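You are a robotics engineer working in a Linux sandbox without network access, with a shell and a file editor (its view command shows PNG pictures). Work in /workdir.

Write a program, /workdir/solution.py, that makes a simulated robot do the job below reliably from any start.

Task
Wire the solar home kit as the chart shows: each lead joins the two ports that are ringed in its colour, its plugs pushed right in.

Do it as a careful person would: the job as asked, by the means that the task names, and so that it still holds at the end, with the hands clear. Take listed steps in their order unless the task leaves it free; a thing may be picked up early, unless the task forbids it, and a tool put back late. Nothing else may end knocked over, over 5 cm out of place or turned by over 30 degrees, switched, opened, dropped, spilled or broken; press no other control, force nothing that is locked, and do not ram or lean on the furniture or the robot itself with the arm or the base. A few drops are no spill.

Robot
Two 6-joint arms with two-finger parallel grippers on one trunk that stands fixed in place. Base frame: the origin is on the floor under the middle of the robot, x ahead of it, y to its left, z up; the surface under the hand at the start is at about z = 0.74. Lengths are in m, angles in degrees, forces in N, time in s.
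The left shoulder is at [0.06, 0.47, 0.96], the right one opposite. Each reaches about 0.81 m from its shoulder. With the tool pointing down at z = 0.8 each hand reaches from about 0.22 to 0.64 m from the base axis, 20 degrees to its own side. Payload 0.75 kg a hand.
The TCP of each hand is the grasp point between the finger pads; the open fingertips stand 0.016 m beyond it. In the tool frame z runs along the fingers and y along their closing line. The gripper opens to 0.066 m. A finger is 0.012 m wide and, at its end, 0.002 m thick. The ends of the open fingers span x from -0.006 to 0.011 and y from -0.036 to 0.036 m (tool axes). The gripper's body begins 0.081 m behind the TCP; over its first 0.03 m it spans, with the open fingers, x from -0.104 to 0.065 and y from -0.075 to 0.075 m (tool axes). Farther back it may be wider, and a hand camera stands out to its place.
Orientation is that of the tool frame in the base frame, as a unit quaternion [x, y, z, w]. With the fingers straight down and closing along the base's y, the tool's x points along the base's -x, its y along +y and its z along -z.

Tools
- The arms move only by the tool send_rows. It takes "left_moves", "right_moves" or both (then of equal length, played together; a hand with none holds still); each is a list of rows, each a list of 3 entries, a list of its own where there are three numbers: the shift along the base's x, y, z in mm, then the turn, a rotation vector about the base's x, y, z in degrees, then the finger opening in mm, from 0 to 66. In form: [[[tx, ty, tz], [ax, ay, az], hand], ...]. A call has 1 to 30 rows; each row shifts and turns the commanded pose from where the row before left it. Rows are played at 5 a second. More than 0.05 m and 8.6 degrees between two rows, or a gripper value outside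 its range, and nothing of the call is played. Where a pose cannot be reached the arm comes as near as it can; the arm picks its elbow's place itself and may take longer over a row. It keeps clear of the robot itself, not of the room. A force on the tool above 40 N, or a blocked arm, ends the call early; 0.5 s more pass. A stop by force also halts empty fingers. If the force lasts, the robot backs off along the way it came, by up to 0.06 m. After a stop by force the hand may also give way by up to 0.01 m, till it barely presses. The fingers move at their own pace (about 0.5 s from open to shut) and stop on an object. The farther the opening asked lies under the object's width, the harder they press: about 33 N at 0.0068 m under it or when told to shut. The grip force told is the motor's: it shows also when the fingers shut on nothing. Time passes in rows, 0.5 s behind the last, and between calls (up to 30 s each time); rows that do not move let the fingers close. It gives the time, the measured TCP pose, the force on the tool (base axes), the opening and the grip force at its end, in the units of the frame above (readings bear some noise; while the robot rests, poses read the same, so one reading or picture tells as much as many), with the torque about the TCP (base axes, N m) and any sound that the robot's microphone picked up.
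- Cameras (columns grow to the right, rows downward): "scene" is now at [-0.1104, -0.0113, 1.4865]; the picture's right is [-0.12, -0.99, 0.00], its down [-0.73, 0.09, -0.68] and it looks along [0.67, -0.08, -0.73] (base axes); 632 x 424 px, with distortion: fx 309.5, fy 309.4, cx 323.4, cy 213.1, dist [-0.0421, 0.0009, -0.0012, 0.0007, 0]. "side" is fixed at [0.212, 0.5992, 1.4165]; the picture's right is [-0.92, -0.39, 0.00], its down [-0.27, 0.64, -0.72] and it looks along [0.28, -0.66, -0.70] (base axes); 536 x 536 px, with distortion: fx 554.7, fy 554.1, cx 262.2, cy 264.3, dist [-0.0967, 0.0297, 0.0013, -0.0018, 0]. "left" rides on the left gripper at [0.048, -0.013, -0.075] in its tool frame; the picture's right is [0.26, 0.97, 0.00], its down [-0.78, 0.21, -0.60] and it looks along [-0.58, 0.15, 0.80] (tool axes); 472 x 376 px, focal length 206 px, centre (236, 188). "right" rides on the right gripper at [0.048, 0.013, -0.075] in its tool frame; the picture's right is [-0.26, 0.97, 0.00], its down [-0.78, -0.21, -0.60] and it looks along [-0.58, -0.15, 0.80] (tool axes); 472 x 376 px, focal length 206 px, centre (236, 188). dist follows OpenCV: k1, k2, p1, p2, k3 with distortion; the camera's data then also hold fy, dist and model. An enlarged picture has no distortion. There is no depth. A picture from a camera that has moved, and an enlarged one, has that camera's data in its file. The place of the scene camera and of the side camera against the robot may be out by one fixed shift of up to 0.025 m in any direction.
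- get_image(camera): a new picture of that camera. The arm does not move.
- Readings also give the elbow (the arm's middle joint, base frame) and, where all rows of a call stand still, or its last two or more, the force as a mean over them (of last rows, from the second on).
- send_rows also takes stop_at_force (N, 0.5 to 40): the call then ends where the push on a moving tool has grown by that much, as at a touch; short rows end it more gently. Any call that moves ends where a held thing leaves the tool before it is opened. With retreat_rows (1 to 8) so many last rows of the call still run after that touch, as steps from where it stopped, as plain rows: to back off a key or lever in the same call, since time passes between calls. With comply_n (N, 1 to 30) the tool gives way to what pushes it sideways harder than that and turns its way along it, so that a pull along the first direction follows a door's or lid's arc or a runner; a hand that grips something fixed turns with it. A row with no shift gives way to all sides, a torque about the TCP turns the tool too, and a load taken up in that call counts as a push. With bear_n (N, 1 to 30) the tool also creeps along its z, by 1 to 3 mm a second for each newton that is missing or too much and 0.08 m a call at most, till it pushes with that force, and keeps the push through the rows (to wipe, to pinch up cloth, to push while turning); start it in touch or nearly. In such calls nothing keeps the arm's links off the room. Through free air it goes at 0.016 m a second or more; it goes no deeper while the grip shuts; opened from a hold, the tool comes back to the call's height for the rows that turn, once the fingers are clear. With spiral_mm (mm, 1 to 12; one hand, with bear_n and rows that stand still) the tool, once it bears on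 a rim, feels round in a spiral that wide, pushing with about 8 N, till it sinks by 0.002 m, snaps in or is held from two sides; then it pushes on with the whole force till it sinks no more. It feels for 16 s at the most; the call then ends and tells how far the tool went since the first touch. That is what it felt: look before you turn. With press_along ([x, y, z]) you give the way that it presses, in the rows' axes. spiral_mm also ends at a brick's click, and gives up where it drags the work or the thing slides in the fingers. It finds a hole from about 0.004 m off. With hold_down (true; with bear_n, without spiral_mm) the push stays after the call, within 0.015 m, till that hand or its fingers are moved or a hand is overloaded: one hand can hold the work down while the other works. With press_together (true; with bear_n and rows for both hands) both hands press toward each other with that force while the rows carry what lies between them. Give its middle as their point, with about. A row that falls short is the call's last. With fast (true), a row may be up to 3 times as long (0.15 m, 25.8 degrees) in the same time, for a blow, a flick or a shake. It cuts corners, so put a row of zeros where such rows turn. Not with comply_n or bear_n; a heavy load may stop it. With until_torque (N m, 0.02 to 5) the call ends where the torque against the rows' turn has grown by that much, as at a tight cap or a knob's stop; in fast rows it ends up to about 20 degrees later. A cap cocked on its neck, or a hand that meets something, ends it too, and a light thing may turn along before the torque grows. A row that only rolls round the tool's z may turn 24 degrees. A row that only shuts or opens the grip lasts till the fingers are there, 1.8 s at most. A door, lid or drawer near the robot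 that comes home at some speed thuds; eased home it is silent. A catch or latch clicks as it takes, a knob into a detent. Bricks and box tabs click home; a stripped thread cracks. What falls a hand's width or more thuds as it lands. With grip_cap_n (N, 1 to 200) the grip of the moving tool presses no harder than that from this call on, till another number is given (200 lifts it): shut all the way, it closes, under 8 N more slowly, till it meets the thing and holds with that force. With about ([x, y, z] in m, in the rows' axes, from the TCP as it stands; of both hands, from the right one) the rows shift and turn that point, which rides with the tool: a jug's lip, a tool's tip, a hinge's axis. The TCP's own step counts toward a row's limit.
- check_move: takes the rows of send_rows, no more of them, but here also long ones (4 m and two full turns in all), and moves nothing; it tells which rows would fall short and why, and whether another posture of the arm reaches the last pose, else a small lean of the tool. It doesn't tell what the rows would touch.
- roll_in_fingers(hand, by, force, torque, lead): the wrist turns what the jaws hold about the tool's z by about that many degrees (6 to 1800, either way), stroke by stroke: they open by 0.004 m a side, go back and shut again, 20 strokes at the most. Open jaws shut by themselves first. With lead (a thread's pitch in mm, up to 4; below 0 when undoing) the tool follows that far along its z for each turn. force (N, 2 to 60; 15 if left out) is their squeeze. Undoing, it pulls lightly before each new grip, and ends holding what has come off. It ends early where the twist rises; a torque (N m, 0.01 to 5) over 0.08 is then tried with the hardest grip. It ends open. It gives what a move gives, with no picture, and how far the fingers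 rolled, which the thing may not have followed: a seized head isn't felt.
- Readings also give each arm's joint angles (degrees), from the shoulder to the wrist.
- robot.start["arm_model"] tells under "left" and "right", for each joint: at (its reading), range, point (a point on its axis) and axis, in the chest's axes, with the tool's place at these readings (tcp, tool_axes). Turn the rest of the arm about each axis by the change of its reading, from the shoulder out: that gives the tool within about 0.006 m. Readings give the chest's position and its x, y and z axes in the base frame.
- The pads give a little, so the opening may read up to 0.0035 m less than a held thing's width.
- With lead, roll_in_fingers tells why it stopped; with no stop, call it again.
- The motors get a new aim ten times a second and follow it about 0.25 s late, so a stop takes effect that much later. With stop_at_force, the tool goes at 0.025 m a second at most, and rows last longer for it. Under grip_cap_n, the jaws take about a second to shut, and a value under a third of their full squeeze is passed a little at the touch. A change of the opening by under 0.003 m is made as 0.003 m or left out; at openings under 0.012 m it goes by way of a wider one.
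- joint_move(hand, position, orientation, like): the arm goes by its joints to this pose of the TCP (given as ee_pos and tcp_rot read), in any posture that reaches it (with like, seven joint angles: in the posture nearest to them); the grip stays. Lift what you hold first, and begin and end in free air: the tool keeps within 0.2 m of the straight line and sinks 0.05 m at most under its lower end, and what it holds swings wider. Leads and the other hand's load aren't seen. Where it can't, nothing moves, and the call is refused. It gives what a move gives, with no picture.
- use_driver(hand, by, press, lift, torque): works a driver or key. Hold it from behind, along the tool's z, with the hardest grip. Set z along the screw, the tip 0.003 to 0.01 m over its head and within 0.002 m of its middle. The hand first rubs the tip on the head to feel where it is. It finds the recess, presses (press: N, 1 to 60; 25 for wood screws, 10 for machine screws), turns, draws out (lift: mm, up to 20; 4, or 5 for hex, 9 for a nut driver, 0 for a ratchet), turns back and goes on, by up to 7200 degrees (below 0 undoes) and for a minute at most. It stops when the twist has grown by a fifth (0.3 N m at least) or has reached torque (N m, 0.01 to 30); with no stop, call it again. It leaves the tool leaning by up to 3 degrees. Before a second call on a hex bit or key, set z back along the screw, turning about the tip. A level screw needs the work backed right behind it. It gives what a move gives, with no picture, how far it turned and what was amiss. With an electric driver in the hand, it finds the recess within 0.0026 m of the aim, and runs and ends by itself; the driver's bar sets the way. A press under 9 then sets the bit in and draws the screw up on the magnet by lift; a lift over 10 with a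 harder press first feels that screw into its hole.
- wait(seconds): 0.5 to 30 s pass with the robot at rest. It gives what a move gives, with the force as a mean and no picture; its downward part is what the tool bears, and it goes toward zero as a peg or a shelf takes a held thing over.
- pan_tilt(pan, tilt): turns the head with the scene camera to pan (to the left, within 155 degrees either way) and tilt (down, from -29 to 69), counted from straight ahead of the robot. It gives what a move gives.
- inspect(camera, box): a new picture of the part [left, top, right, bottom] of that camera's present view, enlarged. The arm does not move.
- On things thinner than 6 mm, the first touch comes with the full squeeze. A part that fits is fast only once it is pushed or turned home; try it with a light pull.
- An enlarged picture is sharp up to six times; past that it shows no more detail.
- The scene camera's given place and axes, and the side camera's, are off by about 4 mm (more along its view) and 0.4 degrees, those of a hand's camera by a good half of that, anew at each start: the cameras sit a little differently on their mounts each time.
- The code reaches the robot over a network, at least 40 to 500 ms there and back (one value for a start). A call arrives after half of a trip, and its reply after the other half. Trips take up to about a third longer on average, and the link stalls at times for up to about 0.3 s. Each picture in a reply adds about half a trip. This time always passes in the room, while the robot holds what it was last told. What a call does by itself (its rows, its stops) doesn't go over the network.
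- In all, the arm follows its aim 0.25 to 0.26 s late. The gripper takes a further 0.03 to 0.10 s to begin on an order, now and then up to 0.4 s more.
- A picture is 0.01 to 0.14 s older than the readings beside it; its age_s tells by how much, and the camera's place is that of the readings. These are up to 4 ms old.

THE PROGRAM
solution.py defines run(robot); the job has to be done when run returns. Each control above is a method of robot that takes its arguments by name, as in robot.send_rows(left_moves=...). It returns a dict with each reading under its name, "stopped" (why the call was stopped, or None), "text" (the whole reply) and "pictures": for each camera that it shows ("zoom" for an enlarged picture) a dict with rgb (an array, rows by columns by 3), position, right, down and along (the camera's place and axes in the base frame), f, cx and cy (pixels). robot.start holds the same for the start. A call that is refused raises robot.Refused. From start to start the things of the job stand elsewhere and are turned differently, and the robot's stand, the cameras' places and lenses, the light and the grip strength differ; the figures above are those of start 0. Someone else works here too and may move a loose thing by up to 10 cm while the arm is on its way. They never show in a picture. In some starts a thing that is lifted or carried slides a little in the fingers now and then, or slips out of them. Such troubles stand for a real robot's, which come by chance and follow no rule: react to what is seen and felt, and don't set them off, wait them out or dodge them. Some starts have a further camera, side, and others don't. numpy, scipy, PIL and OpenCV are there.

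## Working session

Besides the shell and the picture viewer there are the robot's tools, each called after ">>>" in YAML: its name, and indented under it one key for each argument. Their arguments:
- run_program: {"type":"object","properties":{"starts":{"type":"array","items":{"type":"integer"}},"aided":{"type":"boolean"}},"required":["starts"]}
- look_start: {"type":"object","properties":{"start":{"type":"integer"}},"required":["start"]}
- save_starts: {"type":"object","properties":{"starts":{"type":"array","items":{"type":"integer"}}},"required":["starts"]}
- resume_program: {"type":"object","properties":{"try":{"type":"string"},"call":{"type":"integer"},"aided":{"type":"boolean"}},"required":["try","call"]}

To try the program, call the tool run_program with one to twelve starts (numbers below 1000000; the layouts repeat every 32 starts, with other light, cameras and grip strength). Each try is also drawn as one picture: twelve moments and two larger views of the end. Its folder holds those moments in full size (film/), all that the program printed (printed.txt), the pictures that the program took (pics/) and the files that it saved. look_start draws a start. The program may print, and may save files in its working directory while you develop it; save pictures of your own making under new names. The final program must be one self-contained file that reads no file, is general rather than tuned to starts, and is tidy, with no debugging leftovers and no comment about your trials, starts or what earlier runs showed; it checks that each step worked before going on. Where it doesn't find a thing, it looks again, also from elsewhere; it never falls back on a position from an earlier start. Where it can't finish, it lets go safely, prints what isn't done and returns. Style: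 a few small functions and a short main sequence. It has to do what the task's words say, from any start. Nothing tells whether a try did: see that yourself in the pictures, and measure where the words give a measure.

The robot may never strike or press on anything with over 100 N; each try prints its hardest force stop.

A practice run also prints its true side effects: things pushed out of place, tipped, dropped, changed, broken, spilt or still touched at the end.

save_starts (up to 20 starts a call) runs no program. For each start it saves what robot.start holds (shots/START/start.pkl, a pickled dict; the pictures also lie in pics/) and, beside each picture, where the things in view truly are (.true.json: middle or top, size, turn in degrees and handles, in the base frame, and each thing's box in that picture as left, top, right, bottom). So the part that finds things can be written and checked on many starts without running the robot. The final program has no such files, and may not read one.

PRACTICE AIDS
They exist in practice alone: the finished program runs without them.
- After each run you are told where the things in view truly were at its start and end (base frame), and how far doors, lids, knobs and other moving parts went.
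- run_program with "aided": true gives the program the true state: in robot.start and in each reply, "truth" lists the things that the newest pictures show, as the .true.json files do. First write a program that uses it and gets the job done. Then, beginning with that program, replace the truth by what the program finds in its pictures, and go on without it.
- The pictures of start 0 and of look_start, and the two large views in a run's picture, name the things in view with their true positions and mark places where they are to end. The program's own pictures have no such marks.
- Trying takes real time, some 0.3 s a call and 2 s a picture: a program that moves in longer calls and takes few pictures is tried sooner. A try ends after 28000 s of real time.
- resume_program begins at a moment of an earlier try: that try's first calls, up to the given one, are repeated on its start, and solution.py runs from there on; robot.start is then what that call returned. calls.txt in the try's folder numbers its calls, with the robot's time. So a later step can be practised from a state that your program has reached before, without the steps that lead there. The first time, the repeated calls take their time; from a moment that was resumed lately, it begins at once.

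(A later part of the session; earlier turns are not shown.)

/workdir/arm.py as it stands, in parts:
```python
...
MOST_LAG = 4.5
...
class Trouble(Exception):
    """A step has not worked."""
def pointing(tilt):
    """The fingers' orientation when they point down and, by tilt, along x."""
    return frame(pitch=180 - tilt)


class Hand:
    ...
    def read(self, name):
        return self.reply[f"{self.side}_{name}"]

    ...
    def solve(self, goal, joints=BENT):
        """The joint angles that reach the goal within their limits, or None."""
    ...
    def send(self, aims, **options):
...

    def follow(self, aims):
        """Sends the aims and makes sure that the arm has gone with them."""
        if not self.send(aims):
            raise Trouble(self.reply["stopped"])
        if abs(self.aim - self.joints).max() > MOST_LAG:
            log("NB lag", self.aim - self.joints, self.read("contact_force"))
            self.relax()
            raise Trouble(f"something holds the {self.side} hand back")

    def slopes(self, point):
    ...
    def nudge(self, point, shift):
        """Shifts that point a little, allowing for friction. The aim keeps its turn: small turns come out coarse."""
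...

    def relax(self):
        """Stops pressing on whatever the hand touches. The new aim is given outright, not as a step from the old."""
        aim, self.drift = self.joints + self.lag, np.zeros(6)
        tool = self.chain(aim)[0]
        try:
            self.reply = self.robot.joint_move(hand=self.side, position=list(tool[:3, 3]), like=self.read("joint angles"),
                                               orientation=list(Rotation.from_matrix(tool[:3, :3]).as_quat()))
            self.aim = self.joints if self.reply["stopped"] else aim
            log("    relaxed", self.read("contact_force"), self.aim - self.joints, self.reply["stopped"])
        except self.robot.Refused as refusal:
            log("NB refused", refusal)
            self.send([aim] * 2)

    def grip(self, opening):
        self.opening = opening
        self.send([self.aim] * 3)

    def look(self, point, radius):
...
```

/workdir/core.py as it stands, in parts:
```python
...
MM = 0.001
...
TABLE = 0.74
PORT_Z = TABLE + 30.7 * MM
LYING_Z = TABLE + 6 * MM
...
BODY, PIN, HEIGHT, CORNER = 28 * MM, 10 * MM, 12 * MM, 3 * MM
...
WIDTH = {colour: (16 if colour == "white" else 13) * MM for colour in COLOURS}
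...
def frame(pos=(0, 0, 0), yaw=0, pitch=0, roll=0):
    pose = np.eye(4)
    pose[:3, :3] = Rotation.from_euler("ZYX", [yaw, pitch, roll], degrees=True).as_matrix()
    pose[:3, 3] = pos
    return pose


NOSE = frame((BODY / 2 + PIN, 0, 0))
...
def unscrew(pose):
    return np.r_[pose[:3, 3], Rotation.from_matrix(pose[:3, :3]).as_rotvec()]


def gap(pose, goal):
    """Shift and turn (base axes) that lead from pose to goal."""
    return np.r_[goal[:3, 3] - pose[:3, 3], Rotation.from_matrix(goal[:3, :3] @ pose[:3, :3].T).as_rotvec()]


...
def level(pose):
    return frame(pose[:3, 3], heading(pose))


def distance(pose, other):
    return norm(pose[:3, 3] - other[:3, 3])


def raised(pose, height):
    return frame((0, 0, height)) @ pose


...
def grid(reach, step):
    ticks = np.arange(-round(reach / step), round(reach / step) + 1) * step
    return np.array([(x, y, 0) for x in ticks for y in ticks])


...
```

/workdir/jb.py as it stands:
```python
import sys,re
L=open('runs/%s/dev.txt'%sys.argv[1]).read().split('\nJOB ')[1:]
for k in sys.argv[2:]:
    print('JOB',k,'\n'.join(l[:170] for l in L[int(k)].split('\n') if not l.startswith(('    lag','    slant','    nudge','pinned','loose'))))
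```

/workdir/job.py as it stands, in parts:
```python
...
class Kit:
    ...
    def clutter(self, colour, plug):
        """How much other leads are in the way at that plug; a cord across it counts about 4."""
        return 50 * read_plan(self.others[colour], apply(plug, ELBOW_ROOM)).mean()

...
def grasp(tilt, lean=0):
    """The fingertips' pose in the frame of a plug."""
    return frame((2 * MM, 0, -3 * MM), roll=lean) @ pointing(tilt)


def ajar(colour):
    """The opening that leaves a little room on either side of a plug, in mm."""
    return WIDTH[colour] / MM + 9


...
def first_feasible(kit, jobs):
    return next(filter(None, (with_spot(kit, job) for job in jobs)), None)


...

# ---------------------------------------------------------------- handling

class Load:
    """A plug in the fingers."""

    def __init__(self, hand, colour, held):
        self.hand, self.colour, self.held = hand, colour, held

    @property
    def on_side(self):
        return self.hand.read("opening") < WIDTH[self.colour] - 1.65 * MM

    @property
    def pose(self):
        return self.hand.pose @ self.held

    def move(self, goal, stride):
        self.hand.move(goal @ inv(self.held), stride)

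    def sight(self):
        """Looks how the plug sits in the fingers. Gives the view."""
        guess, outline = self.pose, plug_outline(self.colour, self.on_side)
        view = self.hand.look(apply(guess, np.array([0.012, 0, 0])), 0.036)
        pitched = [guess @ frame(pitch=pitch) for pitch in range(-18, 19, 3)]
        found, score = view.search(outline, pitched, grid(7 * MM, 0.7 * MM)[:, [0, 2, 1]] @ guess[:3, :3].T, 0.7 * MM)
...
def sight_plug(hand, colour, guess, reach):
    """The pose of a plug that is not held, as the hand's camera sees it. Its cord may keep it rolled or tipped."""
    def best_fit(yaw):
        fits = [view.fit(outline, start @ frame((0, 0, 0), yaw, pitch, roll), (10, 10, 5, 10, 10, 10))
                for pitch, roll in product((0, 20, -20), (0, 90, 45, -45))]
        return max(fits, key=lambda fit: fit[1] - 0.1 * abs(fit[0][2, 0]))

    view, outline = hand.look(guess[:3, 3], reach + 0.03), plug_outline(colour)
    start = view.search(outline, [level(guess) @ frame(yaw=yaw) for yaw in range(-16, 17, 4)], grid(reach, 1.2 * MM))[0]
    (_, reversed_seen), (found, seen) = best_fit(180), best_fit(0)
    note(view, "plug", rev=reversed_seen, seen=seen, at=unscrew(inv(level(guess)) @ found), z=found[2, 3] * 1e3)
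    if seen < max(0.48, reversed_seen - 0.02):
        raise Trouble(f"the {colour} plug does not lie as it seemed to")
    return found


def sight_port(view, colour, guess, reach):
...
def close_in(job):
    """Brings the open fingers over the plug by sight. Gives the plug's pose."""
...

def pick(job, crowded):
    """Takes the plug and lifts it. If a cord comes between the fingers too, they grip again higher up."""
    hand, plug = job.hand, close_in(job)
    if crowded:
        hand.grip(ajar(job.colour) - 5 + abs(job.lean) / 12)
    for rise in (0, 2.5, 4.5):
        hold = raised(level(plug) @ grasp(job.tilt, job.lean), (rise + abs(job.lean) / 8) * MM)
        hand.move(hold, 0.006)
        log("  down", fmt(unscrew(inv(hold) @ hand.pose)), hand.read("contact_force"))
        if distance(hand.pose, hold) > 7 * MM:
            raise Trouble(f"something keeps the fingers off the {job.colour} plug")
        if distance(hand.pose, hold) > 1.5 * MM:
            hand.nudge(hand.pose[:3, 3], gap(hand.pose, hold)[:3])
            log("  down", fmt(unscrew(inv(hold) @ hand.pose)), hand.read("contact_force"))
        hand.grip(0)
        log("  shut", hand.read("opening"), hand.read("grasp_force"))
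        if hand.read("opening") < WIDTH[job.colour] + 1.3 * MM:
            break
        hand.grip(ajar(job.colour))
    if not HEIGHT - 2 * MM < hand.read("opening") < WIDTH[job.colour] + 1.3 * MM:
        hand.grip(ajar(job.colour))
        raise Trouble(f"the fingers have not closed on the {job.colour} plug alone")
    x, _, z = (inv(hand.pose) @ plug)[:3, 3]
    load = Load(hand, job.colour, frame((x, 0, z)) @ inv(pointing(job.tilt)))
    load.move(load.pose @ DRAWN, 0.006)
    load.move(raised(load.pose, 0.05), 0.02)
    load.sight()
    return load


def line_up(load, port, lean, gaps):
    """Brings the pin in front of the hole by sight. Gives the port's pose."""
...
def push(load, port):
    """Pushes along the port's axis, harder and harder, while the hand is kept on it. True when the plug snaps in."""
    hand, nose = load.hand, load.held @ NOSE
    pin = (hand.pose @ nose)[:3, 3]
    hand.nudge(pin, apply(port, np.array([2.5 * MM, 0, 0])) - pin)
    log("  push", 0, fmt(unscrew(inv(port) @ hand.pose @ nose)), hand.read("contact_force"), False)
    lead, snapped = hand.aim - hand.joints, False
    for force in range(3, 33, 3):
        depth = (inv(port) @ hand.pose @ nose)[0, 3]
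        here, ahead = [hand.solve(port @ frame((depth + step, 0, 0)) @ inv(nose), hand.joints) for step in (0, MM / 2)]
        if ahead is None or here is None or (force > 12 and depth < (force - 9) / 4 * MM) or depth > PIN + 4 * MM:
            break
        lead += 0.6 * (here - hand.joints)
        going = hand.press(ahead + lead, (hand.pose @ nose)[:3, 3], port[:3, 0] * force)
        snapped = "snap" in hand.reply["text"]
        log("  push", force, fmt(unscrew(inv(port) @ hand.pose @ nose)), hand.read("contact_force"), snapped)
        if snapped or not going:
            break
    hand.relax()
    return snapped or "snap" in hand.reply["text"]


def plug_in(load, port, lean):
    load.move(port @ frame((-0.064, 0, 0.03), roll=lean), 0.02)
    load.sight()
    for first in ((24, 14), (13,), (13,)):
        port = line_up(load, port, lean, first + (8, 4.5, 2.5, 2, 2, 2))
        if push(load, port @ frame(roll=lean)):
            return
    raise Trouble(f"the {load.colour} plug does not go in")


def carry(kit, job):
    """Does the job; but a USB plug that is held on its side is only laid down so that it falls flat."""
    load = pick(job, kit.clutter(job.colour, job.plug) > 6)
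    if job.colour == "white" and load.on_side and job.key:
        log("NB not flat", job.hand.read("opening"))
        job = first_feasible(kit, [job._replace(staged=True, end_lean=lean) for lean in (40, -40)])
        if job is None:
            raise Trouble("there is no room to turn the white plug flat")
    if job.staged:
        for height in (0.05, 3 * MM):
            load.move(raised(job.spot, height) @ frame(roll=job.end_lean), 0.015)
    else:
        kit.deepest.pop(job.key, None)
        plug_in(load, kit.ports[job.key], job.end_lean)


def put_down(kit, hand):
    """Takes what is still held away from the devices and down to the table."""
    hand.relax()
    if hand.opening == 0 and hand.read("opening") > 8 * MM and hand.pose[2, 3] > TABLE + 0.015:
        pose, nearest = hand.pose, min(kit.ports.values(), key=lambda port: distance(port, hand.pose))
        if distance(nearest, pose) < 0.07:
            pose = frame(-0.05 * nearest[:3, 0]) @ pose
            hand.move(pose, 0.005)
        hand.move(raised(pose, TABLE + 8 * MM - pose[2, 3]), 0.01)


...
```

```bash
cd /workdir && python3 jb.py 036_start119 6 | cut -c1-150; python3 jb.py 036_start111 1 | cut -c1-130 | tail -42;  python3 jb.py 036_start107 7 | cut -c1-130;  python3 jb.py 036_start110 6 | cut -c1-130
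```

```text
JOB 6 green right 20 0 port -213 0 c9.8
104_plug rev=0.82 seen=1.00 at=[ 4.2 -1.6 -3.6  2.2  0.1 -0.9] z=742.42
105_plug rev=0.82 seen=1.00 at=[-0.5  0.1  1.7  0.5  2.5 -0.2] z=744.12
106_plug rev=0.82 seen=1.00 at=[ 0.9 -0.2 -1.5  0.6  0.6  0.2] z=742.61
  down [ 0.8  0.3 -2.6 -0.5  0.2  0. ] [0.7, 4.8, 8.7]
  down [ 0.8  0.3 -2.4 -0.5  0.4  0. ] [3.5, 9.1, 10.2]
  shut 0.012 31.8
STOP stopped in row 5 (right hand): the force on the tool passed its limit at 40 N (the readings are from after the stop); the commanded pose is now t
TROUBLE carry stopped in row 5 (right hand): the force on the tool passed its limit at 40 N (the readings are from after the stop); the commanded pose
    relaxed [0.2, -1.8, 10.6] [ 0.   0.5 -0.1  0.2  0.3  0. ] None
NB nearest [ 0.   0.  -0.  -0.3  0.1 -0. ]
in b1:0.9 b-1:0.9 w1:-0.4 w-1:0.2
107_scene
  shut 0.015 33.0
041_held score=0.92 seen=0.83 at=[ 0.4  0.2 -0.4  2.7 -0.6  0.4]
042_held score=0.85 seen=0.76 at=[ 0.4  0.1 -0.3 -0.8 -1.7  0.2]
043_held score=0.97 seen=0.89 at=[ 0.6  0.3 -0.8  0.8 -0.7  0.1]
044_port score=0.80 seen=0.79 at=[ 0.4  1.1 -0.2  0.  -0.   0. ]
  gap 24 [-25.   -1.5   0.2   0.5  -1.   -0.1]
045_held score=0.93 seen=0.85 at=[-0.3 -0.2  0.5  0.1  1.6  0. ]
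046_port score=0.66 seen=0.61 at=[ 0.1 -0.3 -0.  -0.   0.  -0. ]
  gap 14 [-14.4   1.7   0.3   0.5   1.8   0.1]
047_held score=0.92 seen=0.89 at=[ 0.2  0.1 -0.2  0.4 -0.7  0. ]
048_port score=0.53 seen=0.55 at=[-0.2 -0.2 -0.5 -0.   0.  -0. ]
  gap 8 [-9.  -0.2 -0.7  1.   1.1 -0.1]
049_held score=0.97 seen=0.87 at=[ 0.3  0.1 -0.4  0.3 -1.2  0.2]
050_port score=0.63 seen=0.53 at=[ 0.2  0.6 -0.1  0.   0.   0. ]
  gap 4.5 [-3.8 -0.3  0.5  1.3 -0.1  0. ]
051_held score=0.97 seen=0.89 at=[ 0.2  0.  -0.2 -0.3 -0.1 -0.1]
052_port score=0.65 seen=0.51 at=[ 0.2  0.1 -0.2 -0.   0.   0. ]
  gap 2.5 [-2.5 -0.2 -0.5  1.  -0.2 -0.1]
  push 0 [ 2.8  0.7 -0.   0.9 -0.2 -0. ] [-7.8, 10.0, 1.5] False
  push 3 [ 2.6 -1.  -3.5 -0.1  0.2  0. ] [-0.7, -5.1, 5.8] False
  push 6 [ 4.3  0.6 -3.2 -0.2  0.  -0.1] [-8.4, 3.6, 1.0] False
  push 9 [ 4.6  0.4 -2.2  0.1  0.  -0.5] [-15.2, 7.4, -2.7] False
  push 12 [ 4.3  0.5 -2.5  0.2  0.2 -0.4] [-18.2, 9.1, -4.8] False
  push 15 [ 4.1  0.9 -3.1  0.1  0.3  0.2] [-19.5, 7.7, -4.8] False
  push 18 [ 5.8  0.4 -1.4 -0.2 -0.1  0.5] [-9.0, -8.7, 1.5] False
  push 21 [ 7.4  0.8  1.2  0.3 -0.2 -0.6] [-25.1, 14.4, -3.9] False
  push 24 [10.1 -0.4  5.8 -0.  -0.5 -0.2] [-26.6, 15.0, 3.2] False
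STOP stopped in row 2 (left hand): the force on the tool passed its limit at 40 N (the readings are from after the stop); the comm
  push 27 [17.7 -0.7 13.8 -1.2 -0.9  0.8] [-6.9, 9.1, 0.1] False
    relaxed [-7.6, 8.6, 0.7] [-0.1 -0.7 -0.3  0.2 -0.2 -0.1] None
053_held score=0.52 seen=0.42 at=[ -1.1   0.1   0.5   0.7 -13.   -0. ]
054_port score=0.76 seen=0.74 at=[-0.7 -0.1 -0.5  0.   0.  -0. ]
  gap 13 [-16.4   0.1  -4.1   1.2 -12.1   0. ]
NB nearest [ 0.1 -0.1 -0.   2.1  1.8 -0. ]
055_held score=0.44 seen=0.43 at=[-1.5 -0.  -0.6  2.4  2.5  0.2]
056_port score=0.72 seen=0.70 at=[ 1.1 -0.1  0.  -0.  -0.  -0. ]
  gap 8 [-8.2  1.2  1.7  0.1  0.3  0.3]
057_held score=0.40 seen=0.39 at=[-1.3 -0.1 -0.3 -0.1  1.1 -0.1]
TROUBLE carry the white plug is not seen in the fingers
    relaxed [-1.6, 0.9, 0.0] [-0.  -1.4 -0.  -0.  -0.4  0. ] None
in w-1:1.1
058_scene
JOB 7 green left 40 0 port -212 -8 c4.9
099_plug rev=0.84 seen=0.99 at=[ 1.6 -1.5 -1.   0.1  0.2  0.3] z=744.98
100_plug rev=0.83 seen=0.98 at=[ 1.1  0.  -1.1 -1.  -0.6 -0.1] z=743.90
101_plug rev=0.84 seen=0.98 at=[ 0.1 -0.2 -0.4 -1.  -0.4 -0.1] z=743.51
  down [ 0.8  0.4 -2.8 -0.2 -0.1 -0.3] [-9.2, 11.7, 16.6]
  down [ 0.1  1.6 -3.  -0.3 -0.3 -0.5] [-12.9, 17.9, 25.1]
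STOP stopped in row 1 (left hand): the force on the tool passed its limit at 40 N (the readings are from after the stop); the comm
  shut 0.0158 0.0
  down [-7.7  4.4  1.2 -0.9 -0.6  0.9] [-0.3, 0.2, -3.8]
TROUBLE carry something keeps the fingers off the green plug
    relaxed [-1.0, 0.6, 1.2] [ 0.  -0.1 -0.1 -0.   0.3 -0.2] None
in b1:0.7 b-1:0.8 w1:0.5 w-1:0.3
102_scene
JOB 6 green right 20 0 port -213 0 c16.4
118_plug rev=0.81 seen=0.97 at=[-2.1 -0.7  4.4 88.6  5.8 -8.3] z=750.35
119_plug rev=0.81 seen=1.00 at=[ 2.2  0.3 -2.9  1.3  3.9  1.4] z=747.46
120_plug rev=0.81 seen=0.97 at=[-2.7 -0.4  2.3 85.9  6.6 -8.9] z=749.74
  down [-1.5 -2.  -8.5 -0.7 -0.5 -1.9] [-0.7, -1.3, 1.9]
TROUBLE carry something keeps the fingers off the green plug
    relaxed [1.2, 6.0, -0.1] [-0.1 -1.2 -0.2  0.3 -0.2  0.3] None
in b1:0.6 b-1:0.7 w1:0.5 w-1:0.2
121_scene
```

```bash
cd /workdir && cat > t36.py <<'E'
import sys,glob,re,collections,numpy as np
import matplotlib; matplotlib.use('Agg'); import matplotlib.pyplot as P
R=[]
for n,d in enumerate(sorted(sum([glob.glob(g) for g in sys.argv[1:]],[]))):
    for j in open(d+'/dev.txt').read().split('\nJOB ')[1:]:
        w=j.split('\n')[0].split()
        z=[float(x) for x in re.findall(r'_plug .*z=(\S+)',j)]
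        dn=re.findall(r'down \[(.*?)\] \[(.*?)\]',j.split('shut')[0]); h=re.findall(r'_held .*at=\[(.*?)\]',j)
        if len(z)<3 or not dn or z[-1]>760: continue
        R.append((n,w[0],w[1],int(w[2]),z,[float(x) for x in dn[0][0].split()],[float(x) for x in dn[0][1].split(',')],[float(x) for x in dn[-1][0].split()],[float(x) for x in dn[-1][1].split(',')],[float(x) for x in h[0].split()] if h else [0]*6))
f,a=P.subplots(2,3,figsize=(18,11)); a=a.ravel()
c=[{'white':'k','yellow':'y'}.get(r[1],r[1]) for r in R]
a[0].scatter([r[0]+.3*(r[2]=='right') for r in R],[r[4][-1] for r in R],c=c); a[0].set_title('z by run'); a[0].grid()
a[1].scatter([r[5][2] for r in R],[r[6][2] for r in R],c=c); a[1].set_title('miss along tool z vs Fz, first'); a[1].grid()
a[2].scatter([r[4][-1] for r in R],[r[8][2] for r in R],c=c); a[2].set_title('z vs Fz last'); a[2].grid()
a[3].scatter([r[4][-1]-r[7][2] for r in R],[r[8][2] for r in R],c=c); a[3].set_title('z reached vs Fz last'); a[3].grid()
a[4].scatter([r[4][-1] for r in R],[r[9][2] for r in R],c=c); a[4].set_title('z vs held dz'); a[4].grid()
a[5].scatter([r[4][0] for r in R],[r[4][-1] for r in R],c=c); a[5].set_title('z first vs last'); a[5].grid()
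P.tight_layout(); P.savefig('v/a.png',dpi=90)
E
python3 t36.py 'runs/03[56]*'
```

```text
Traceback (most recent call last):
  File "/workdir/t36.py", line 2, in <module>
    import matplotlib; matplotlib.use('Agg'); import matplotlib.pyplot as P
    ^^^^^^^^^^^^^^^^^
ModuleNotFoundError: No module named 'matplotlib'
```

View /workdir/v/a.png

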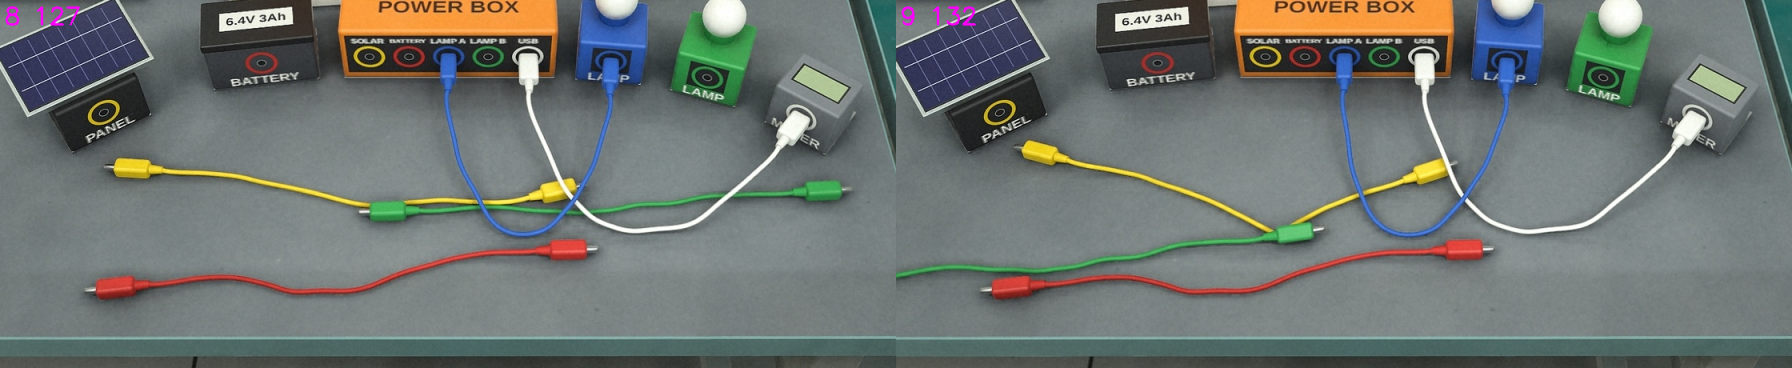

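```bash
cd /workdir && cat > t36.py <<'E'
import sys,glob,re,collections,numpy as np
np.set_printoptions(precision=1,suppress=True,linewidth=200)
R=[]
for n,d in enumerate(sorted(sum([glob.glob(g) for g in sys.argv[1:]],[]))):
    for j in open(d+'/dev.txt').read().split('\nJOB ')[1:]:
        w=j.split('\n')[0].split()
        z=[float(x) for x in re.findall(r'_plug .*z=(\S+)',j)]
        dn=re.findall(r'down \[(.*?)\] \[(.*?)\]',j.split('shut')[0]); h=re.findall(r'_held .*at=\[(.*?)\]',j)
        if len(z)<3 or not dn or z[-1]>760: continue
        R.append((d[5:],w[0],w[1],int(w[2]),z,[float(x) for x in dn[0][0].split()],[float(x) for x in dn[0][1].split(',')],[float(x) for x in dn[-1][0].split()],[float(x) for x in dn[-1][1].split(',')],[float(x) for x in h[0].split()] if h else [0]*6,w[3]))
pc=lambda x:np.percentile(x,[0,5,25,50,75,95,100])
for c in ('yellow','red','blue','green','white'):
    r=[x for x in R if x[1]==c]; print(c,len(r),'z',pc([x[4][-1] for x in r]),'z0',pc([x[4][0] for x in r]),'held dz',pc([x[9][2] for x in r]))
print('miss first',pc([x[5][2] for x in R]),'last',pc([x[7][2] for x in R]),'Fz',pc([x[6][2] for x in R]),pc([x[8][2] for x in R]))
for x in R:
    if x[8][2]>5 or x[6][2]>5 or x[5][2]<-4: print(*x[:4],x[10],x[4],'miss',x[5][2],x[7][2],'F',x[6][2],x[8][2],'held',x[9][2],x[9][4])
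for d in sorted({x[0] for x in R}):
    print(d,*[np.array([x[4][-1]-746 for x in R if x[0]==d and x[2]==s]) for s in('left','right')])
E
python3 t36.py 'runs/03[56]*'
```

```text
yellow 48 z [743.6 743.8 744.3 744.6 745.4 746.4 747.6] z0 [742.6 743.6 744.6 745.2 746.  747.5 748.9] held dz [-1.6 -1.  -0.5 -0.3  0.1  0.4  0.5]
red 42 z [743.  743.4 744.  744.5 745.5 746.  746.9] z0 [743.1 743.2 744.3 745.1 745.7 747.6 749.5] held dz [-0.9 -0.5 -0.2  0.   0.3  1.4  4.3]
blue 53 z [742.1 742.4 743.1 743.9 744.5 745.8 750.2] z0 [741.9 742.4 743.6 744.  744.8 746.7 750.6] held dz [-2.8 -1.2 -0.6  0.1  0.4  0.9  1.3]
green 56 z [740.3 741.9 742.8 743.6 744.5 746.9 750. ] z0 [738.6 741.9 743.1 743.7 744.3 748.3 752.4] held dz [-2.6 -1.  -0.4  0.   0.5  1.8  3.4]
white 39 z [742.6 743.  743.6 744.4 745.  747.1 757.2] z0 [743.1 743.5 744.1 744.7 745.5 747.6 756.7] held dz [-2.1 -1.1 -0.4  0.   0.4  0.9  1.7]
miss first [-11.4  -3.   -1.2  -0.4   0.2   1.1   2.7] last [-11.4  -2.4  -0.8  -0.2   0.3   1.1   1.9] Fz [ 0.9  1.4  2.   2.6  4.3  7.7 20.5] [-2.5 -0.7  1.7  2.5  4.3 11.7 25.1]
035_start69 white right 30 0 [745.39, 744.11, 744.47] miss -1.8 -1.2 F 5.6 6.6 held -0.1 1.1
035_start74 white right 20 16 [745.28, 745.5, 745.15] miss -1.7 -1.2 F 6.1 7.1 held 0 0
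035_start74 blue left 20 0 [750.65, 744.64, 742.96] miss -0.3 -0.3 F 5.5 2.4 held 0.8 -0.1
035_start74 blue left 30 0 [746.25, 743.91, 743.67] miss -4.8 -3.5 F 7.3 11.7 held 0.0 -0.5
035_start74 green left 20 0 [747.32, 745.4, 744.11] miss -2.5 -1.0 F 5.9 13.7 held 0.1 2.2
035_start80 blue left 30 0 [741.94, 740.14, 742.13] miss -3.4 -2.7 F 5.7 9.5 held 0.2 -0.5
035_start80 green left 20 8 [743.2, 742.67, 742.9] miss -3.4 -2.2 F 9.4 13.8 held 0.7 0.3
035_start84 white right 20 8 [743.95, 744.75, 744.59] miss -2.7 -1.8 F 6.0 10.4 held -0.8 -0.3
035_start84 white right 20 0 [743.91, 743.77, 743.38] miss -2.6 -0.9 F 4.3 7.3 held 0.4 -0.5
035_start84 blue left -15 -16 [743.64, 743.01, 743.27] miss -0.3 -0.3 F 5.9 5.9 held -0.8 -0.1
035_start84 green right 10 16 [743.58, 743.94, 743.7] miss -0.2 0.9 F 7.5 3.2 held 0.9 -3.5
035_start84 yellow left 20 -16 [745.91, 745.13, 745.42] miss -1.0 -1.2 F 9.6 15.2 held 0.1 -0.9
035_start84 red right 30 -8 [743.71, 743.64, 743.43] miss -1.1 -1.1 F 5.1 6.6 held 0.9 1.2
036_start107 blue left 20 0 [744.14, 744.33, 744.3] miss 1.1 -0.1 F 5.2 1.3 held 0.1 1.0
036_start107 green left 40 0 [744.98, 743.9, 743.51] miss -2.8 -3.0 F 16.6 25.1 held 0 0
036_start109 white right 0 16 [744.14, 743.79, 742.94] miss -2.5 -2.5 F 5.4 1.9 held -0.3 -4.7
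036_start109 blue left 30 0 [744.81, 745.66, 745.55] miss -3.9 -2.7 F 11.4 17.5 held -0.2 1.1
036_start109 blue left 20 0 [743.82, 742.99, 743.86] miss -0.6 -0.6 F 6.0 6.0 held 0.5 -0.7
036_start109 green left 20 0 [743.96, 744.2, 744.11] miss -1.2 -0.8 F 2.0 6.5 held -0.2 0.7
036_start110 white right 30 0 [747.35, 746.76, 746.75] miss -2.0 -1.6 F 5.3 7.8 held -1.2 0.0
036_start110 green right 20 0 [750.35, 747.46, 749.74] miss -8.5 -8.5 F 1.9 1.9 held 0 0
036_start110 red right 20 -8 [743.52, 743.33, 743.41] miss -0.6 -0.6 F 6.3 6.3 held 4.3 -0.9
036_start111 white left 20 -8 [745.52, 745.99, 745.03] miss -2.0 -1.9 F 2.1 5.9 held -0.4 -0.6
036_start113 white right 20 16 [744.77, 744.3, 743.98] miss -1.0 -0.6 F 3.1 6.2 held 0.0 -0.1
036_start113 blue left 20 0 [744.53, 745.35, 743.58] miss -0.9 -0.6 F 5.4 6.3 held 0.2 -0.7
036_start113 blue left 30 -8 [745.32, 744.85, 745.28] miss -2.1 -1.3 F 7.7 11.7 held 0.5 -1.0
036_start113 green right 40 0 [743.76, 743.55, 744.29] miss -1.5 -0.6 F 7.0 5.2 held 0.4 0.6
036_start115 white right 20 0 [744.66, 744.02, 744.11] miss -1.7 -1.5 F 7.4 9.2 held -0.2 -1.3
036_start115 blue right 30 0 [743.83, 743.27, 742.92] miss -3.0 -2.2 F 5.9 8.6 held 0.4 1.3
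036_start115 green right 20 0 [742.49, 742.53, 741.81] miss -3.1 -2.6 F 9.5 13.7 held 1.9 -0.5
036_start116 white right 20 8 [744.12, 744.12, 743.81] miss -3.3 -2.3 F 5.2 9.7 held -0.3 -0.7
036_start116 white right 20 0 [744.17, 743.14, 743.06] miss -1.5 -0.5 F 5.5 9.8 held 0.6 -0.3
036_start116 red right 30 -8 [743.98, 743.37, 743.48] miss -0.5 -0.5 F 6.8 6.8 held 0.1 0.9
036_start117 red left 20 -16 [744.96, 744.44, 744.0] miss -1.2 -1.6 F 4.4 9.1 held 1.0 -1.5
036_start119 white right 20 0 [743.31, 743.66, 743.01] miss -2.6 -2.0 F 6.8 12.7 held 0.4 0.2
036_start119 blue right 20 0 [741.92, 743.45, 742.67] miss -2.3 -2.1 F 7.0 3.2 held 0.1 0.4
036_start119 green right 20 0 [742.42, 744.12, 742.61] miss -2.6 -2.4 F 8.7 10.2 held 0 0
036_start119 red left 20 16 [745.73, 744.53, 744.29] miss -1.6 -0.0 F 2.1 5.6 held 0.5 0.1
036_start120 white right 20 0 [743.49, 742.73, 743.25] miss -1.9 -1.4 F 5.6 8.5 held 0.3 0.8
036_start120 blue right 30 0 [743.79, 742.73, 743.76] miss -1.9 -1.9 F 8.0 4.7 held -0.8 2.9
036_start120 green left 10 0 [742.45, 742.77, 742.57] miss -11.4 -11.4 F 20.5 20.5 held 0 0
036_start120 green left 20 0 [745.7, 744.01, 749.98] miss -4.7 -4.6 F 9.6 16.7 held 0 0
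036_start120 green right 10 0 [743.24, 740.44, 740.3] miss -5.3 -4.7 F 9.3 16.7 held 2.0 0.1
036_start120 red left 30 0 [745.99, 746.22, 745.62] miss -0.9 -0.8 F 7.5 5.8 held -0.4 1.7
036_start123 white right 20 0 [745.3, 744.57, 744.73] miss -1.8 -1.5 F 3.6 5.4 held 0.1 -0.8
036_start123 blue left -15 -8 [743.45, 743.14, 742.79] miss -3.1 -2.8 F 8.8 10.9 held -0.6 -0.4
036_start123 yellow left 20 -16 [745.2, 746.2, 745.12] miss -1.3 -1.6 F 5.1 10.3 held 0.3 0.1
036_start99 white right 20 16 [744.73, 743.93, 743.53] miss -1.6 -1.6 F 6.1 6.8 held 1.2 -0.8
036_start99 blue right 10 16 [742.79, 742.47, 742.46] miss 0.1 0.1 F 5.8 5.8 held 0.5 0.2
036_start99 blue right 30 -16 [744.45, 742.83, 743.33] miss -2.6 -1.0 F 6.3 9.9 held 0.7 1.0
036_start99 green right 20 0 [742.19, 741.89, 741.98] miss -0.9 -0.6 F 2.6 5.4 held 3.4 -4.5
036_start99 red left 20 0 [744.92, 744.7, 744.55] miss 0.5 0.7 F 7.5 4.6 held -0.2 1.2
036_start99 red left 20 0 [745.23, 745.21, 744.84] miss 0.7 0.7 F 7.0 7.0 held 0.7 -0.1
036_start99 red right 30 16 [744.25, 744.01, 742.96] miss -3.1 -2.6 F 7.4 12.9 held 1.4 -1.4
036_start99 red left 30 0 [745.07, 744.52, 744.78] miss -0.1 -0.1 F 9.4 9.4 held 0.1 -0.3
035_start69 [-3.7 -2.1 -0.1  1.7 -2.7 -2.3 -2.2 -1.9 -2.3 -1.9] [-1.4 -1.5 -2.8 -2.1 -3.2]
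035_start74 [-3.  -2.1 -2.3 -2.3 -1.9 -2.2 -1.9 -1.2 -1.3 -1. ] [-0.9 -0.6 -0.8 -1.2 -1.4 -1.7]
035_start80 [-1.8 -1.9 -3.9 -3.1 -2.8 -1.  -0.7 -1.7 -2.3 -1.6] [-2.8 -2.1 -3.3 -3.6 -2.5]
035_start84 [-2.7 -1.1 -1.7  0.1 -0.6 -0.6] [-1.4 -2.6 -2.2 -3.2 -1.8 -2.3 -2.2 -2.6]
036_start107 [-3.  -2.1 -1.7 -1.5 -2.1 -1.6 -2.5 -1.6 -2.2 -1.8 -1.7 -1.6 -0.9 -2. ] [-1.2]
036_start109 [ 0.2  4.2 -0.5 -2.1 -1.9 -1.2 -0.5 -0.1 -0.1 -1.7 -0.4] [-3.1 -1.4 -1.1]
036_start110 [-3.6 -1.2 -1.6 -2.  -1.5  0.4 -0.5 -1.2 -1.6 -1.5] [ 0.8 -1.4 -1.  -2.   3.7  0.5 -1.3 -2.6]
036_start111 [-1.  -0.2 -2.  -1.4 -1.3 -2.8 -1.2 -1.1 -1.6  0.4 -0.9 -2.4] [-2.2  3.8 -1.7]
036_start113 [-2.4 -0.7 -0.4 -3.4  0.6  1.1  0.   1.6 -1.8 -0.4] [-2.  -1.6 11.2  0.6 -2.4 -1.7]
036_start115 [-1.5 -0.6  0.3 -1.4  0.  -0.4] [-1.1 -1.9 -2.5 -3.1 -2.9 -3.  -4.2 -2. ]
036_start116 [-3.5 -1.7 -1.9 -1.4 -0.9 -2.2] [-2.2 -2.9 -2.9 -2.3 -3.8 -4.1 -2.5]
036_start117 [-1.4 -3.7 -1.8 -0.3 -1.2 -2. ] [-2.2 -2.3 -1.8 -1.6 -2.5 -2.7 -1.8]
036_start119 [-3.5 -3.7 -1.5 -2.4 -1.6 -1.7] [-1.3 -3.  -2.  -3.3 -3.4 -3.2 -4.7 -1.6]
036_start120 [-2.6 -3.4  4.  -2.7 -0.3 -0.4 -0.  -1.9 -0.6 -0. ] [-2.8 -3.4 -2.8 -2.2 -5.7 -3.4]
036_start123 [-3.2 -0.4 -0.9 -0.9  0.9] [-0.2 -0.5 -1.3 -2.5 -0.8 -1.9 -0.4 -2.6 -0.3]
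036_start99 [-3.5 -1.8 -1.5 -1.3 -1.5 -1.2 -2.5 -1.6 -1.2] [-2.5 -2.5 -3.5 -2.7 -2.4 -4.  -3. ]
```

```bash
cd /workdir && cat > t37.py <<'E'
import sys,glob,re,collections,numpy as np
np.set_printoptions(precision=1,suppress=True,linewidth=200)
R=[]
for n,d in enumerate(sorted(sum([glob.glob(g) for g in sys.argv[1:]],[]))):
    for j in open(d+'/dev.txt').read().split('\nJOB ')[1:]:
        w=j.split('\n')[0].split()
        z=[float(x) for x in re.findall(r'_plug .*z=(\S+)',j)]
        for p in j.split('  push 0 ')[1:2]:
            s=re.findall(r'(?:^|push \d+ )\[(.*?)\] \[(.*?)\] (\w+)',p)
            m=np.array([[float(x) for x in a.split()] for a,_,_ in s]); F=np.array([[float(x) for x in b.split(',')] for _,b,_ in s])
            R.append(dict(run=d[5:],c=w[0],side=w[1],tilt=int(w[2]),z=z[-1],m=m,F=F,ok=s[-1][2]=='True',n=len(s),w=w))
pc=lambda x:np.percentile(x,[5,25,50,75,95])
for c in ('yellow','red','blue','green','white'):
  for side in ('left','right'):
    r=[x for x in R if x['c']==c and x['side']==side and x['n']>3]
    if len(r)>2: print(c,side,len(r),'ok',sum(x['ok'] for x in r),'y',pc([x['m'][1:-1,1].mean() for x in r]),'z',pc([x['m'][1:-1,2].mean() for x in r]),'Fz',pc([x['F'][-2,2] for x in r]),'F',pc([3*x['n']-3 for x in r]),'x',pc([x['m'][-1,0] for x in r if x['ok']]))
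r=[x for x in R if x['n']>3 and x['z']<752]
for lo,hi in((700,742.5),(742.5,743.5),(743.5,744.5),(744.5,745.5),(745.5,752)):
    q=[x for x in r if lo<=x['z']<hi]; print(lo,hi,len(q),'z',pc([x['m'][1:-1,2].mean() for x in q]),'Fz',pc([x['F'][-2,2] for x in q]),'F',pc([3*x['n']-3 for x in q]))
for x in R:
    if not x['ok']: print(x['run'],*x['w'],x['z'],x['m'][0,:3],x['m'][-1,:3],x['F'][-1])
E
python3 t37.py 'runs/03[56]*'
```

```text
yellow left 32 ok 29 y [-1.2 -0.8 -0.6 -0.   0.5] z [-2.5 -0.1  0.6  1.   1.6] Fz [-3.7 -0.3  4.5  6.5  8.7] F [12. 15. 15. 18. 21.] x [ 8.3  9.1  9.5 10.  10.8]
red left 25 ok 23 y [-1.3 -0.8 -0.4 -0.1  0.3] z [-0.9 -0.3  0.   0.5  1.1] Fz [-6.5 -2.6  1.7  4.8  5.8] F [12. 15. 18. 21. 27.] x [ 8.5  8.8  9.6  9.9 10.7]
red right 7 ok 7 y [-0.2 -0.1  0.2  0.3  0.5] z [-0.1  0.1  0.4  0.5  0.5] Fz [3.3 3.5 4.9 5.7 6.2] F [ 9.9 12.  15.  15.  15. ] x [ 8.1  8.9  9.6  9.8 10.5]
blue left 10 ok 10 y [-1.  -0.4 -0.4  0.2  0.8] z [-1.4 -0.6 -0.2  0.3  0.6] Fz [-3.1  0.2  1.1  3.3  3.6] F [13.3 18.  18.  18.  21. ] x [ 8.3  9.2  9.6 10.3 11.7]
blue right 23 ok 22 y [-0.9 -0.4 -0.1  0.4  0.5] z [-0.8 -0.3  0.1  0.3  0.9] Fz [-4.1  1.1  2.9  4.5  8.8] F [12.  13.5 15.  18.  21. ] x [ 8.1  9.2 10.1 11.1 12.1]
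green left 4 ok 4 y [-0.9 -0.4 -0.2 -0.2 -0.2] z [-0.5 -0.2  0.2  0.7  1.2] Fz [-1.9 -1.1 -0.2  1.8  5.6] F [18.  18.  18.  18.8 20.5] x [ 9.3  9.5  9.6  9.9 10.4]
green right 29 ok 28 y [-0.7 -0.3  0.   0.3  0.6] z [-0.8 -0.4 -0.1  0.2  0.4] Fz [-7.3 -1.3  2.4  3.4  7.6] F [12.  15.  15.  18.  25.8] x [ 7.9  9.7 10.6 10.9 11.3]
white left 3 ok 2 y [-0.4 -0.2 -0.1  0.1  0.2] z [-1.  -0.7 -0.3 -0.1 -0. ] Fz [-3.3 -0.6  2.7  3.   3.2] F [18.6 21.  24.  25.5 26.7] x [ 8.4  8.9  9.4 10.  10.5]
white right 32 ok 27 y [-0.7 -0.   0.4  0.7  0.9] z [-1.9 -0.5 -0.3 -0.1  0.5] Fz [-6.2 -1.8 -0.2  3.   8.9] F [12.  15.  18.  21.  25.3] x [ 7.6  9.3  9.7 10.1 11.3]
700 742.5 9 z [-1.  -0.7 -0.1  0.2  0.4] Fz [-8.3 -2.9  0.9  3.2  4.6] F [12.  12.  18.  21.  26.4]
742.5 743.5 25 z [-1.9 -0.3 -0.2  0.3  0.6] Fz [-6.3 -1.5  2.9  4.5  6.4] F [12.  15.  15.  18.  26.4]
743.5 744.5 65 z [-1.  -0.4 -0.   0.5  1. ] Fz [-6.4 -1.5  1.7  4.1  7.4] F [12.  15.  18.  21.  26.4]
744.5 745.5 39 z [-1.  -0.3  0.   0.6  1.3] Fz [-2.9  0.2  2.9  5.1  7.8] F [12. 15. 18. 18. 24.]
745.5 752 25 z [-1.8 -0.3  0.1  0.5  1.4] Fz [-4.3 -0.7  1.8  5.7  8.7] F [12.  15.  18.  18.  23.4]
035_start84 white right 20 0 port -65 0 c4.7 743.38 [-0.4  1.7  0.8] [ 1.8 -0.3 -1.6] [-17.1   0.4  -5.6]
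035_start84 yellow left 30 0 port 65 -24 c5.7 746.08 [ 0.4 -0.8 -0.6] [ 0.9  0.7 -2.7] [ -1.5 -13.1  -6.5]
036_start110 white right 30 0 port -283 0 c8.6 746.75 [-2.6  1.5 -0.8] [ 0.6 -0.3 -1.8] [-10.6  14.9   1.2]
036_start110 red left 20 0 port 33 -16 c4.4 744.41 [ 0.6 -0.1 -0.7] [ 7.4 -0.1  0.7] [-21.2  12.6  -1.2]
036_start111 white left 20 -8 port -66 0 c8.7 745.03 [ 2.8  0.7 -0. ] [17.7 -0.7 13.8] [-6.9  9.1  0.1]
036_start111 red left 20 0 port 32 0 c1.2 743.58 [-1.9 -1.3  1. ] [ 1.9 -0.4 -2.4] [-15.4  -1.4  -7.3]
036_start113 white right 20 16 port -282 0 c3.1 743.98 [-0.3  1.1  0.9] [ 5.1  0.3 -0.3] [-0.1 -0.8  0.9]
036_start117 yellow left 30 0 port 66 -24 c5.6 744.79 [-1.  -0.3  0.4] [ 1.3 -0.7 -1.1] [-15.6   4.   -1. ]
036_start120 white right 20 0 port -282 0 c4.2 743.25 [-0.6  0.8 -0.2] [ 0.7  1.2 -0.2] [-11.9  11.    9.5]
036_start120 green right 10 0 port -212 0 c13.4 740.3 [ 1.3 -2.  -2.1] [10.1  0.2 -0.6] [-22.6  11.7 -14. ]
036_start123 blue right 10 24 port -134 0 c6.3 743.45 [ 1.7  1.  -0.2] [16.3  0.4  2.5] [-33.3  -4.5   3.4]
036_start99 white right 20 0 port -65 0 c4.2 743.45 [ 0.5  2.2 -0.3] [-0.1 -3.6 -4.4] [-3.3  6.6 -6.5]
036_start99 yellow left 30 0 port 65 -24 c5.4 744.45 [-0.8 -2.1 -2.2] [ 0.3  6.2 -4.5] [ -2.6 -11.5  -6.1]
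```

```bash
cd /workdir && mkdir -p v4 && cp core.py arm.py job.py v4/ && python3 - <<'E'
import re
def sub(f,a,b):
    s=open(f).read(); assert s.count(a)==1,(f,a,s.count(a)); open(f,'w').write(s.replace(a,b))
sub('core.py','PORT_Z = TABLE + 30.7 * MM','PORT_Z = TABLE + 32 * MM')
sub('arm.py','''    def follow(self, aims):
        """Sends the aims and makes sure that the arm has gone with them."""
        if not self.send(aims):
            raise Trouble(self.reply["stopped"])
        if abs(self.aim - self.joints).max() > MOST_LAG:
            log("NB lag", self.aim - self.joints, self.read("contact_force"))
            self.relax()
            raise Trouble(f"something holds the {self.side} hand back")
''','''    def follow(self, aims, **options):
        """Sends the aims and makes sure that the arm has gone with them."""
        if not self.send(aims, **options) or abs(self.aim - self.joints).max() > MOST_LAG:
            log("NB lag", self.aim - self.joints, self.read("contact_force"))
            reason = self.reply["stopped"] or f"something holds the {self.side} hand back"
            self.relax(self.lag)
            raise Trouble(reason)
''')
sub('arm.py','''    def relax(self):
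        """Stops pressing on whatever the hand touches. The new aim is given outright, not as a step from the old."""
        aim, self.drift = self.joints + self.lag, np.zeros(6)
''','''    def relax(self, lag):
        """Stops pressing by going back to a lag of the free arm. The aim is given outright, not as a step."""
        aim, self.lag, self.drift = self.joints + lag, lag, np.zeros(6)
''')
sub('arm.py','''    def grip(self, opening):
        self.opening = opening
        self.send([self.aim] * 3)
''','''    def grip(self, opening, force=200):
        """Moves the fingers, with that force at most. Gives the opening that they come to."""
        self.opening = opening
        self.follow([self.aim] * 3, grip_cap_n=force)
        return self.read("opening")
''')
sub('job.py','return frame((2 * MM, 0, -3 * MM), roll=lean) @ pointing(tilt)','return frame((2 * MM, 0, -1.5 * MM), roll=lean) @ pointing(tilt)')
sub('job.py','''        raise Trouble(f"the {colour} plug does not lie as it seemed to")
    return found
''','''        raise Trouble(f"the {colour} plug does not lie as it seemed to")
    ray, sunk = found[:3, 3] - view.pose[:3, 3], max(0, LYING_Z - MM - found[2, 3])
    return frame(ray * sunk / ray[2]) @ found
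''')
s=open('job.py').read()
a=s.index('def pick(job, crowded):'); b=s.index('    x, _, z = (inv(hand.pose) @ plug)[:3, 3]')
s=s[:a]+'''def lower(hand, hold):
    """Takes the open fingers down to their hold, and eases off if they come to stand on something."""
    lag = hand.lag
    hand.move(hold, 0.006)
    log("  down", fmt(unscrew(inv(hold) @ hand.pose)), hand.read("contact_force"))
    if hand.read("contact_force")[2] < TOUCH and distance(hand.pose, hold) > 1.5 * MM:
        hand.nudge(hand.pose[:3, 3], gap(hand.pose, hold)[:3])
        log("  down", fmt(unscrew(inv(hold) @ hand.pose)), hand.read("contact_force"))
    if hand.read("contact_force")[2] > TOUCH:
        hand.relax(lag)
    if distance(hand.pose, hold) > 6 * MM:
        raise Trouble("something keeps the fingers off the plug")


def pick(job, clutter):
    """Takes the plug and lifts it. The fingers shut gently first; if they feel a cord too, they try higher up."""
    hand, plug, lean = job.hand, close_in(job), abs(job.lean)
    for rise in (0, 1.5, 3)[int(clutter > 1.5):]:
        hand.grip(ajar(job.colour) - (5 - lean / 12) * (clutter > 6))
        lower(hand, raised(level(plug) @ grasp(job.tilt, job.lean), (rise + lean / 12) * MM))
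        felt = hand.grip(0, 5)
        log("  felt", felt, hand.read("grasp_force"), hand.read("contact_force"), round(clutter, 1))
        if felt < WIDTH[job.colour] + (0.8 + lean / 12) * MM:
            break
    if not HEIGHT - 2 * MM < hand.grip(0) < WIDTH[job.colour] + 1.3 * MM:
        log("  shut", hand.read("opening"), hand.read("grasp_force"))
        hand.grip(ajar(job.colour))
        raise Trouble(f"the fingers have not closed on the {job.colour} plug alone")
    log("  shut", hand.read("opening"), hand.read("grasp_force"))
'''+s[b:]
open('job.py','w').write(s)
sub('job.py','''# ---------------------------------------------------------------- handling

''','''# ---------------------------------------------------------------- handling

TOUCH = 6


''')
sub('job.py','''    @property
    def pose(self):
        return self.hand.pose @ self.held
''','''    @property
    def fits(self):
        """Whether the plug is held fit to be plugged in: not by its edges, nor a USB plug on its side."""
        return self.hand.read("opening") < WIDTH[self.colour] - 0.2 * MM and not (self.on_side and self.colour == "white")

    @property
    def pose(self):
        return self.hand.pose @ self.held
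''')
sub('job.py','''    hand, nose = load.hand, load.held @ NOSE
    pin = (hand.pose @ nose)[:3, 3]
''','''    hand, nose, lag = load.hand, load.held @ NOSE, load.hand.lag
    pin = (hand.pose @ nose)[:3, 3]
''')
sub('job.py','''        depth = (inv(port) @ hand.pose @ nose)[0, 3]
        here, ahead = [hand.solve(port @ frame((depth + step, 0, 0)) @ inv(nose), hand.joints) for step in (0, MM / 2)]
        if ahead is None or here is None or (force > 12 and depth < (force - 9) / 4 * MM) or depth > PIN + 4 * MM:
            break
''','''        depth, *aside = (inv(port) @ hand.pose @ nose)[:3, 3]
        here, ahead = [hand.solve(port @ frame((depth + step, 0, 0)) @ inv(nose), hand.joints) for step in (0, MM / 2)]
        astray = force > 12 and (norm(aside) > 3.5 * MM or not (force - 9) / 4 * MM < depth < PIN + 4 * MM)
        if ahead is None or here is None or astray:
            break
''')
sub('job.py','''    hand.relax()
    return snapped or''','''    hand.relax(lag)
    return snapped or''')
sub('job.py','''def plug_in(load, port, lean):
    load.move(port @ frame((-0.064, 0, 0.03), roll=lean), 0.02)
    load.sight()
    for first in ((24, 14), (13,), (13,)):
        port = line_up(load, port, lean, first + (8, 4.5, 2.5, 2, 2, 2))
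        if push(load, port @ frame(roll=lean)):
            return
''','''def plug_in(load, port, lean):
    """Tries three times. A plug that has jammed in the port is left there, to be taken afresh."""
    load.move(port @ frame((-0.064, 0, 0.03), roll=lean), 0.02)
    load.sight()
    for first in ((24, 14), (13,), (13,)):
        port = line_up(load, port, lean, first + (8, 4.5, 2.5, 2, 2, 2))
        if push(load, port @ frame(roll=lean)):
            return
        load.sight()
        log("NB unsnapped", fmt(unscrew(inv(port) @ load.pose @ NOSE)))
        if (inv(port) @ load.pose @ NOSE)[0, 3] > 6 * MM:
            return
''')
sub('job.py','''    """Does the job; but a USB plug that is held on its side is only laid down so that it falls flat."""
    load = pick(job, kit.clutter(job.colour, job.plug) > 6)
    if job.colour == "white" and load.on_side and job.key:
        log("NB not flat", job.hand.read("opening"))
        job = first_feasible(kit, [job._replace(staged=True, end_lean=lean) for lean in (40, -40)])
        if job is None:
            raise Trouble("there is no room to turn the white plug flat")
''','''    """Does the job; but a plug that is not held fit for its port is only laid down, so that it falls flat."""
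    load = pick(job, kit.clutter(job.colour, job.plug))
    if job.key and not load.fits:
        log("NB not flat", job.hand.read("opening"))
        job = first_feasible(kit, [job._replace(staged=True, end_lean=lean) for lean in ((40, -40) if load.on_side else (0,))])
        if job is None:
            raise Trouble(f"there is no room to lay the {load.colour} plug flat")
''')
sub('job.py','''    hand.relax()
    if hand.opening == 0''','''    if hand.opening == 0''')
E
./build.sh arm.py job.py
```

```text
(no output)
```

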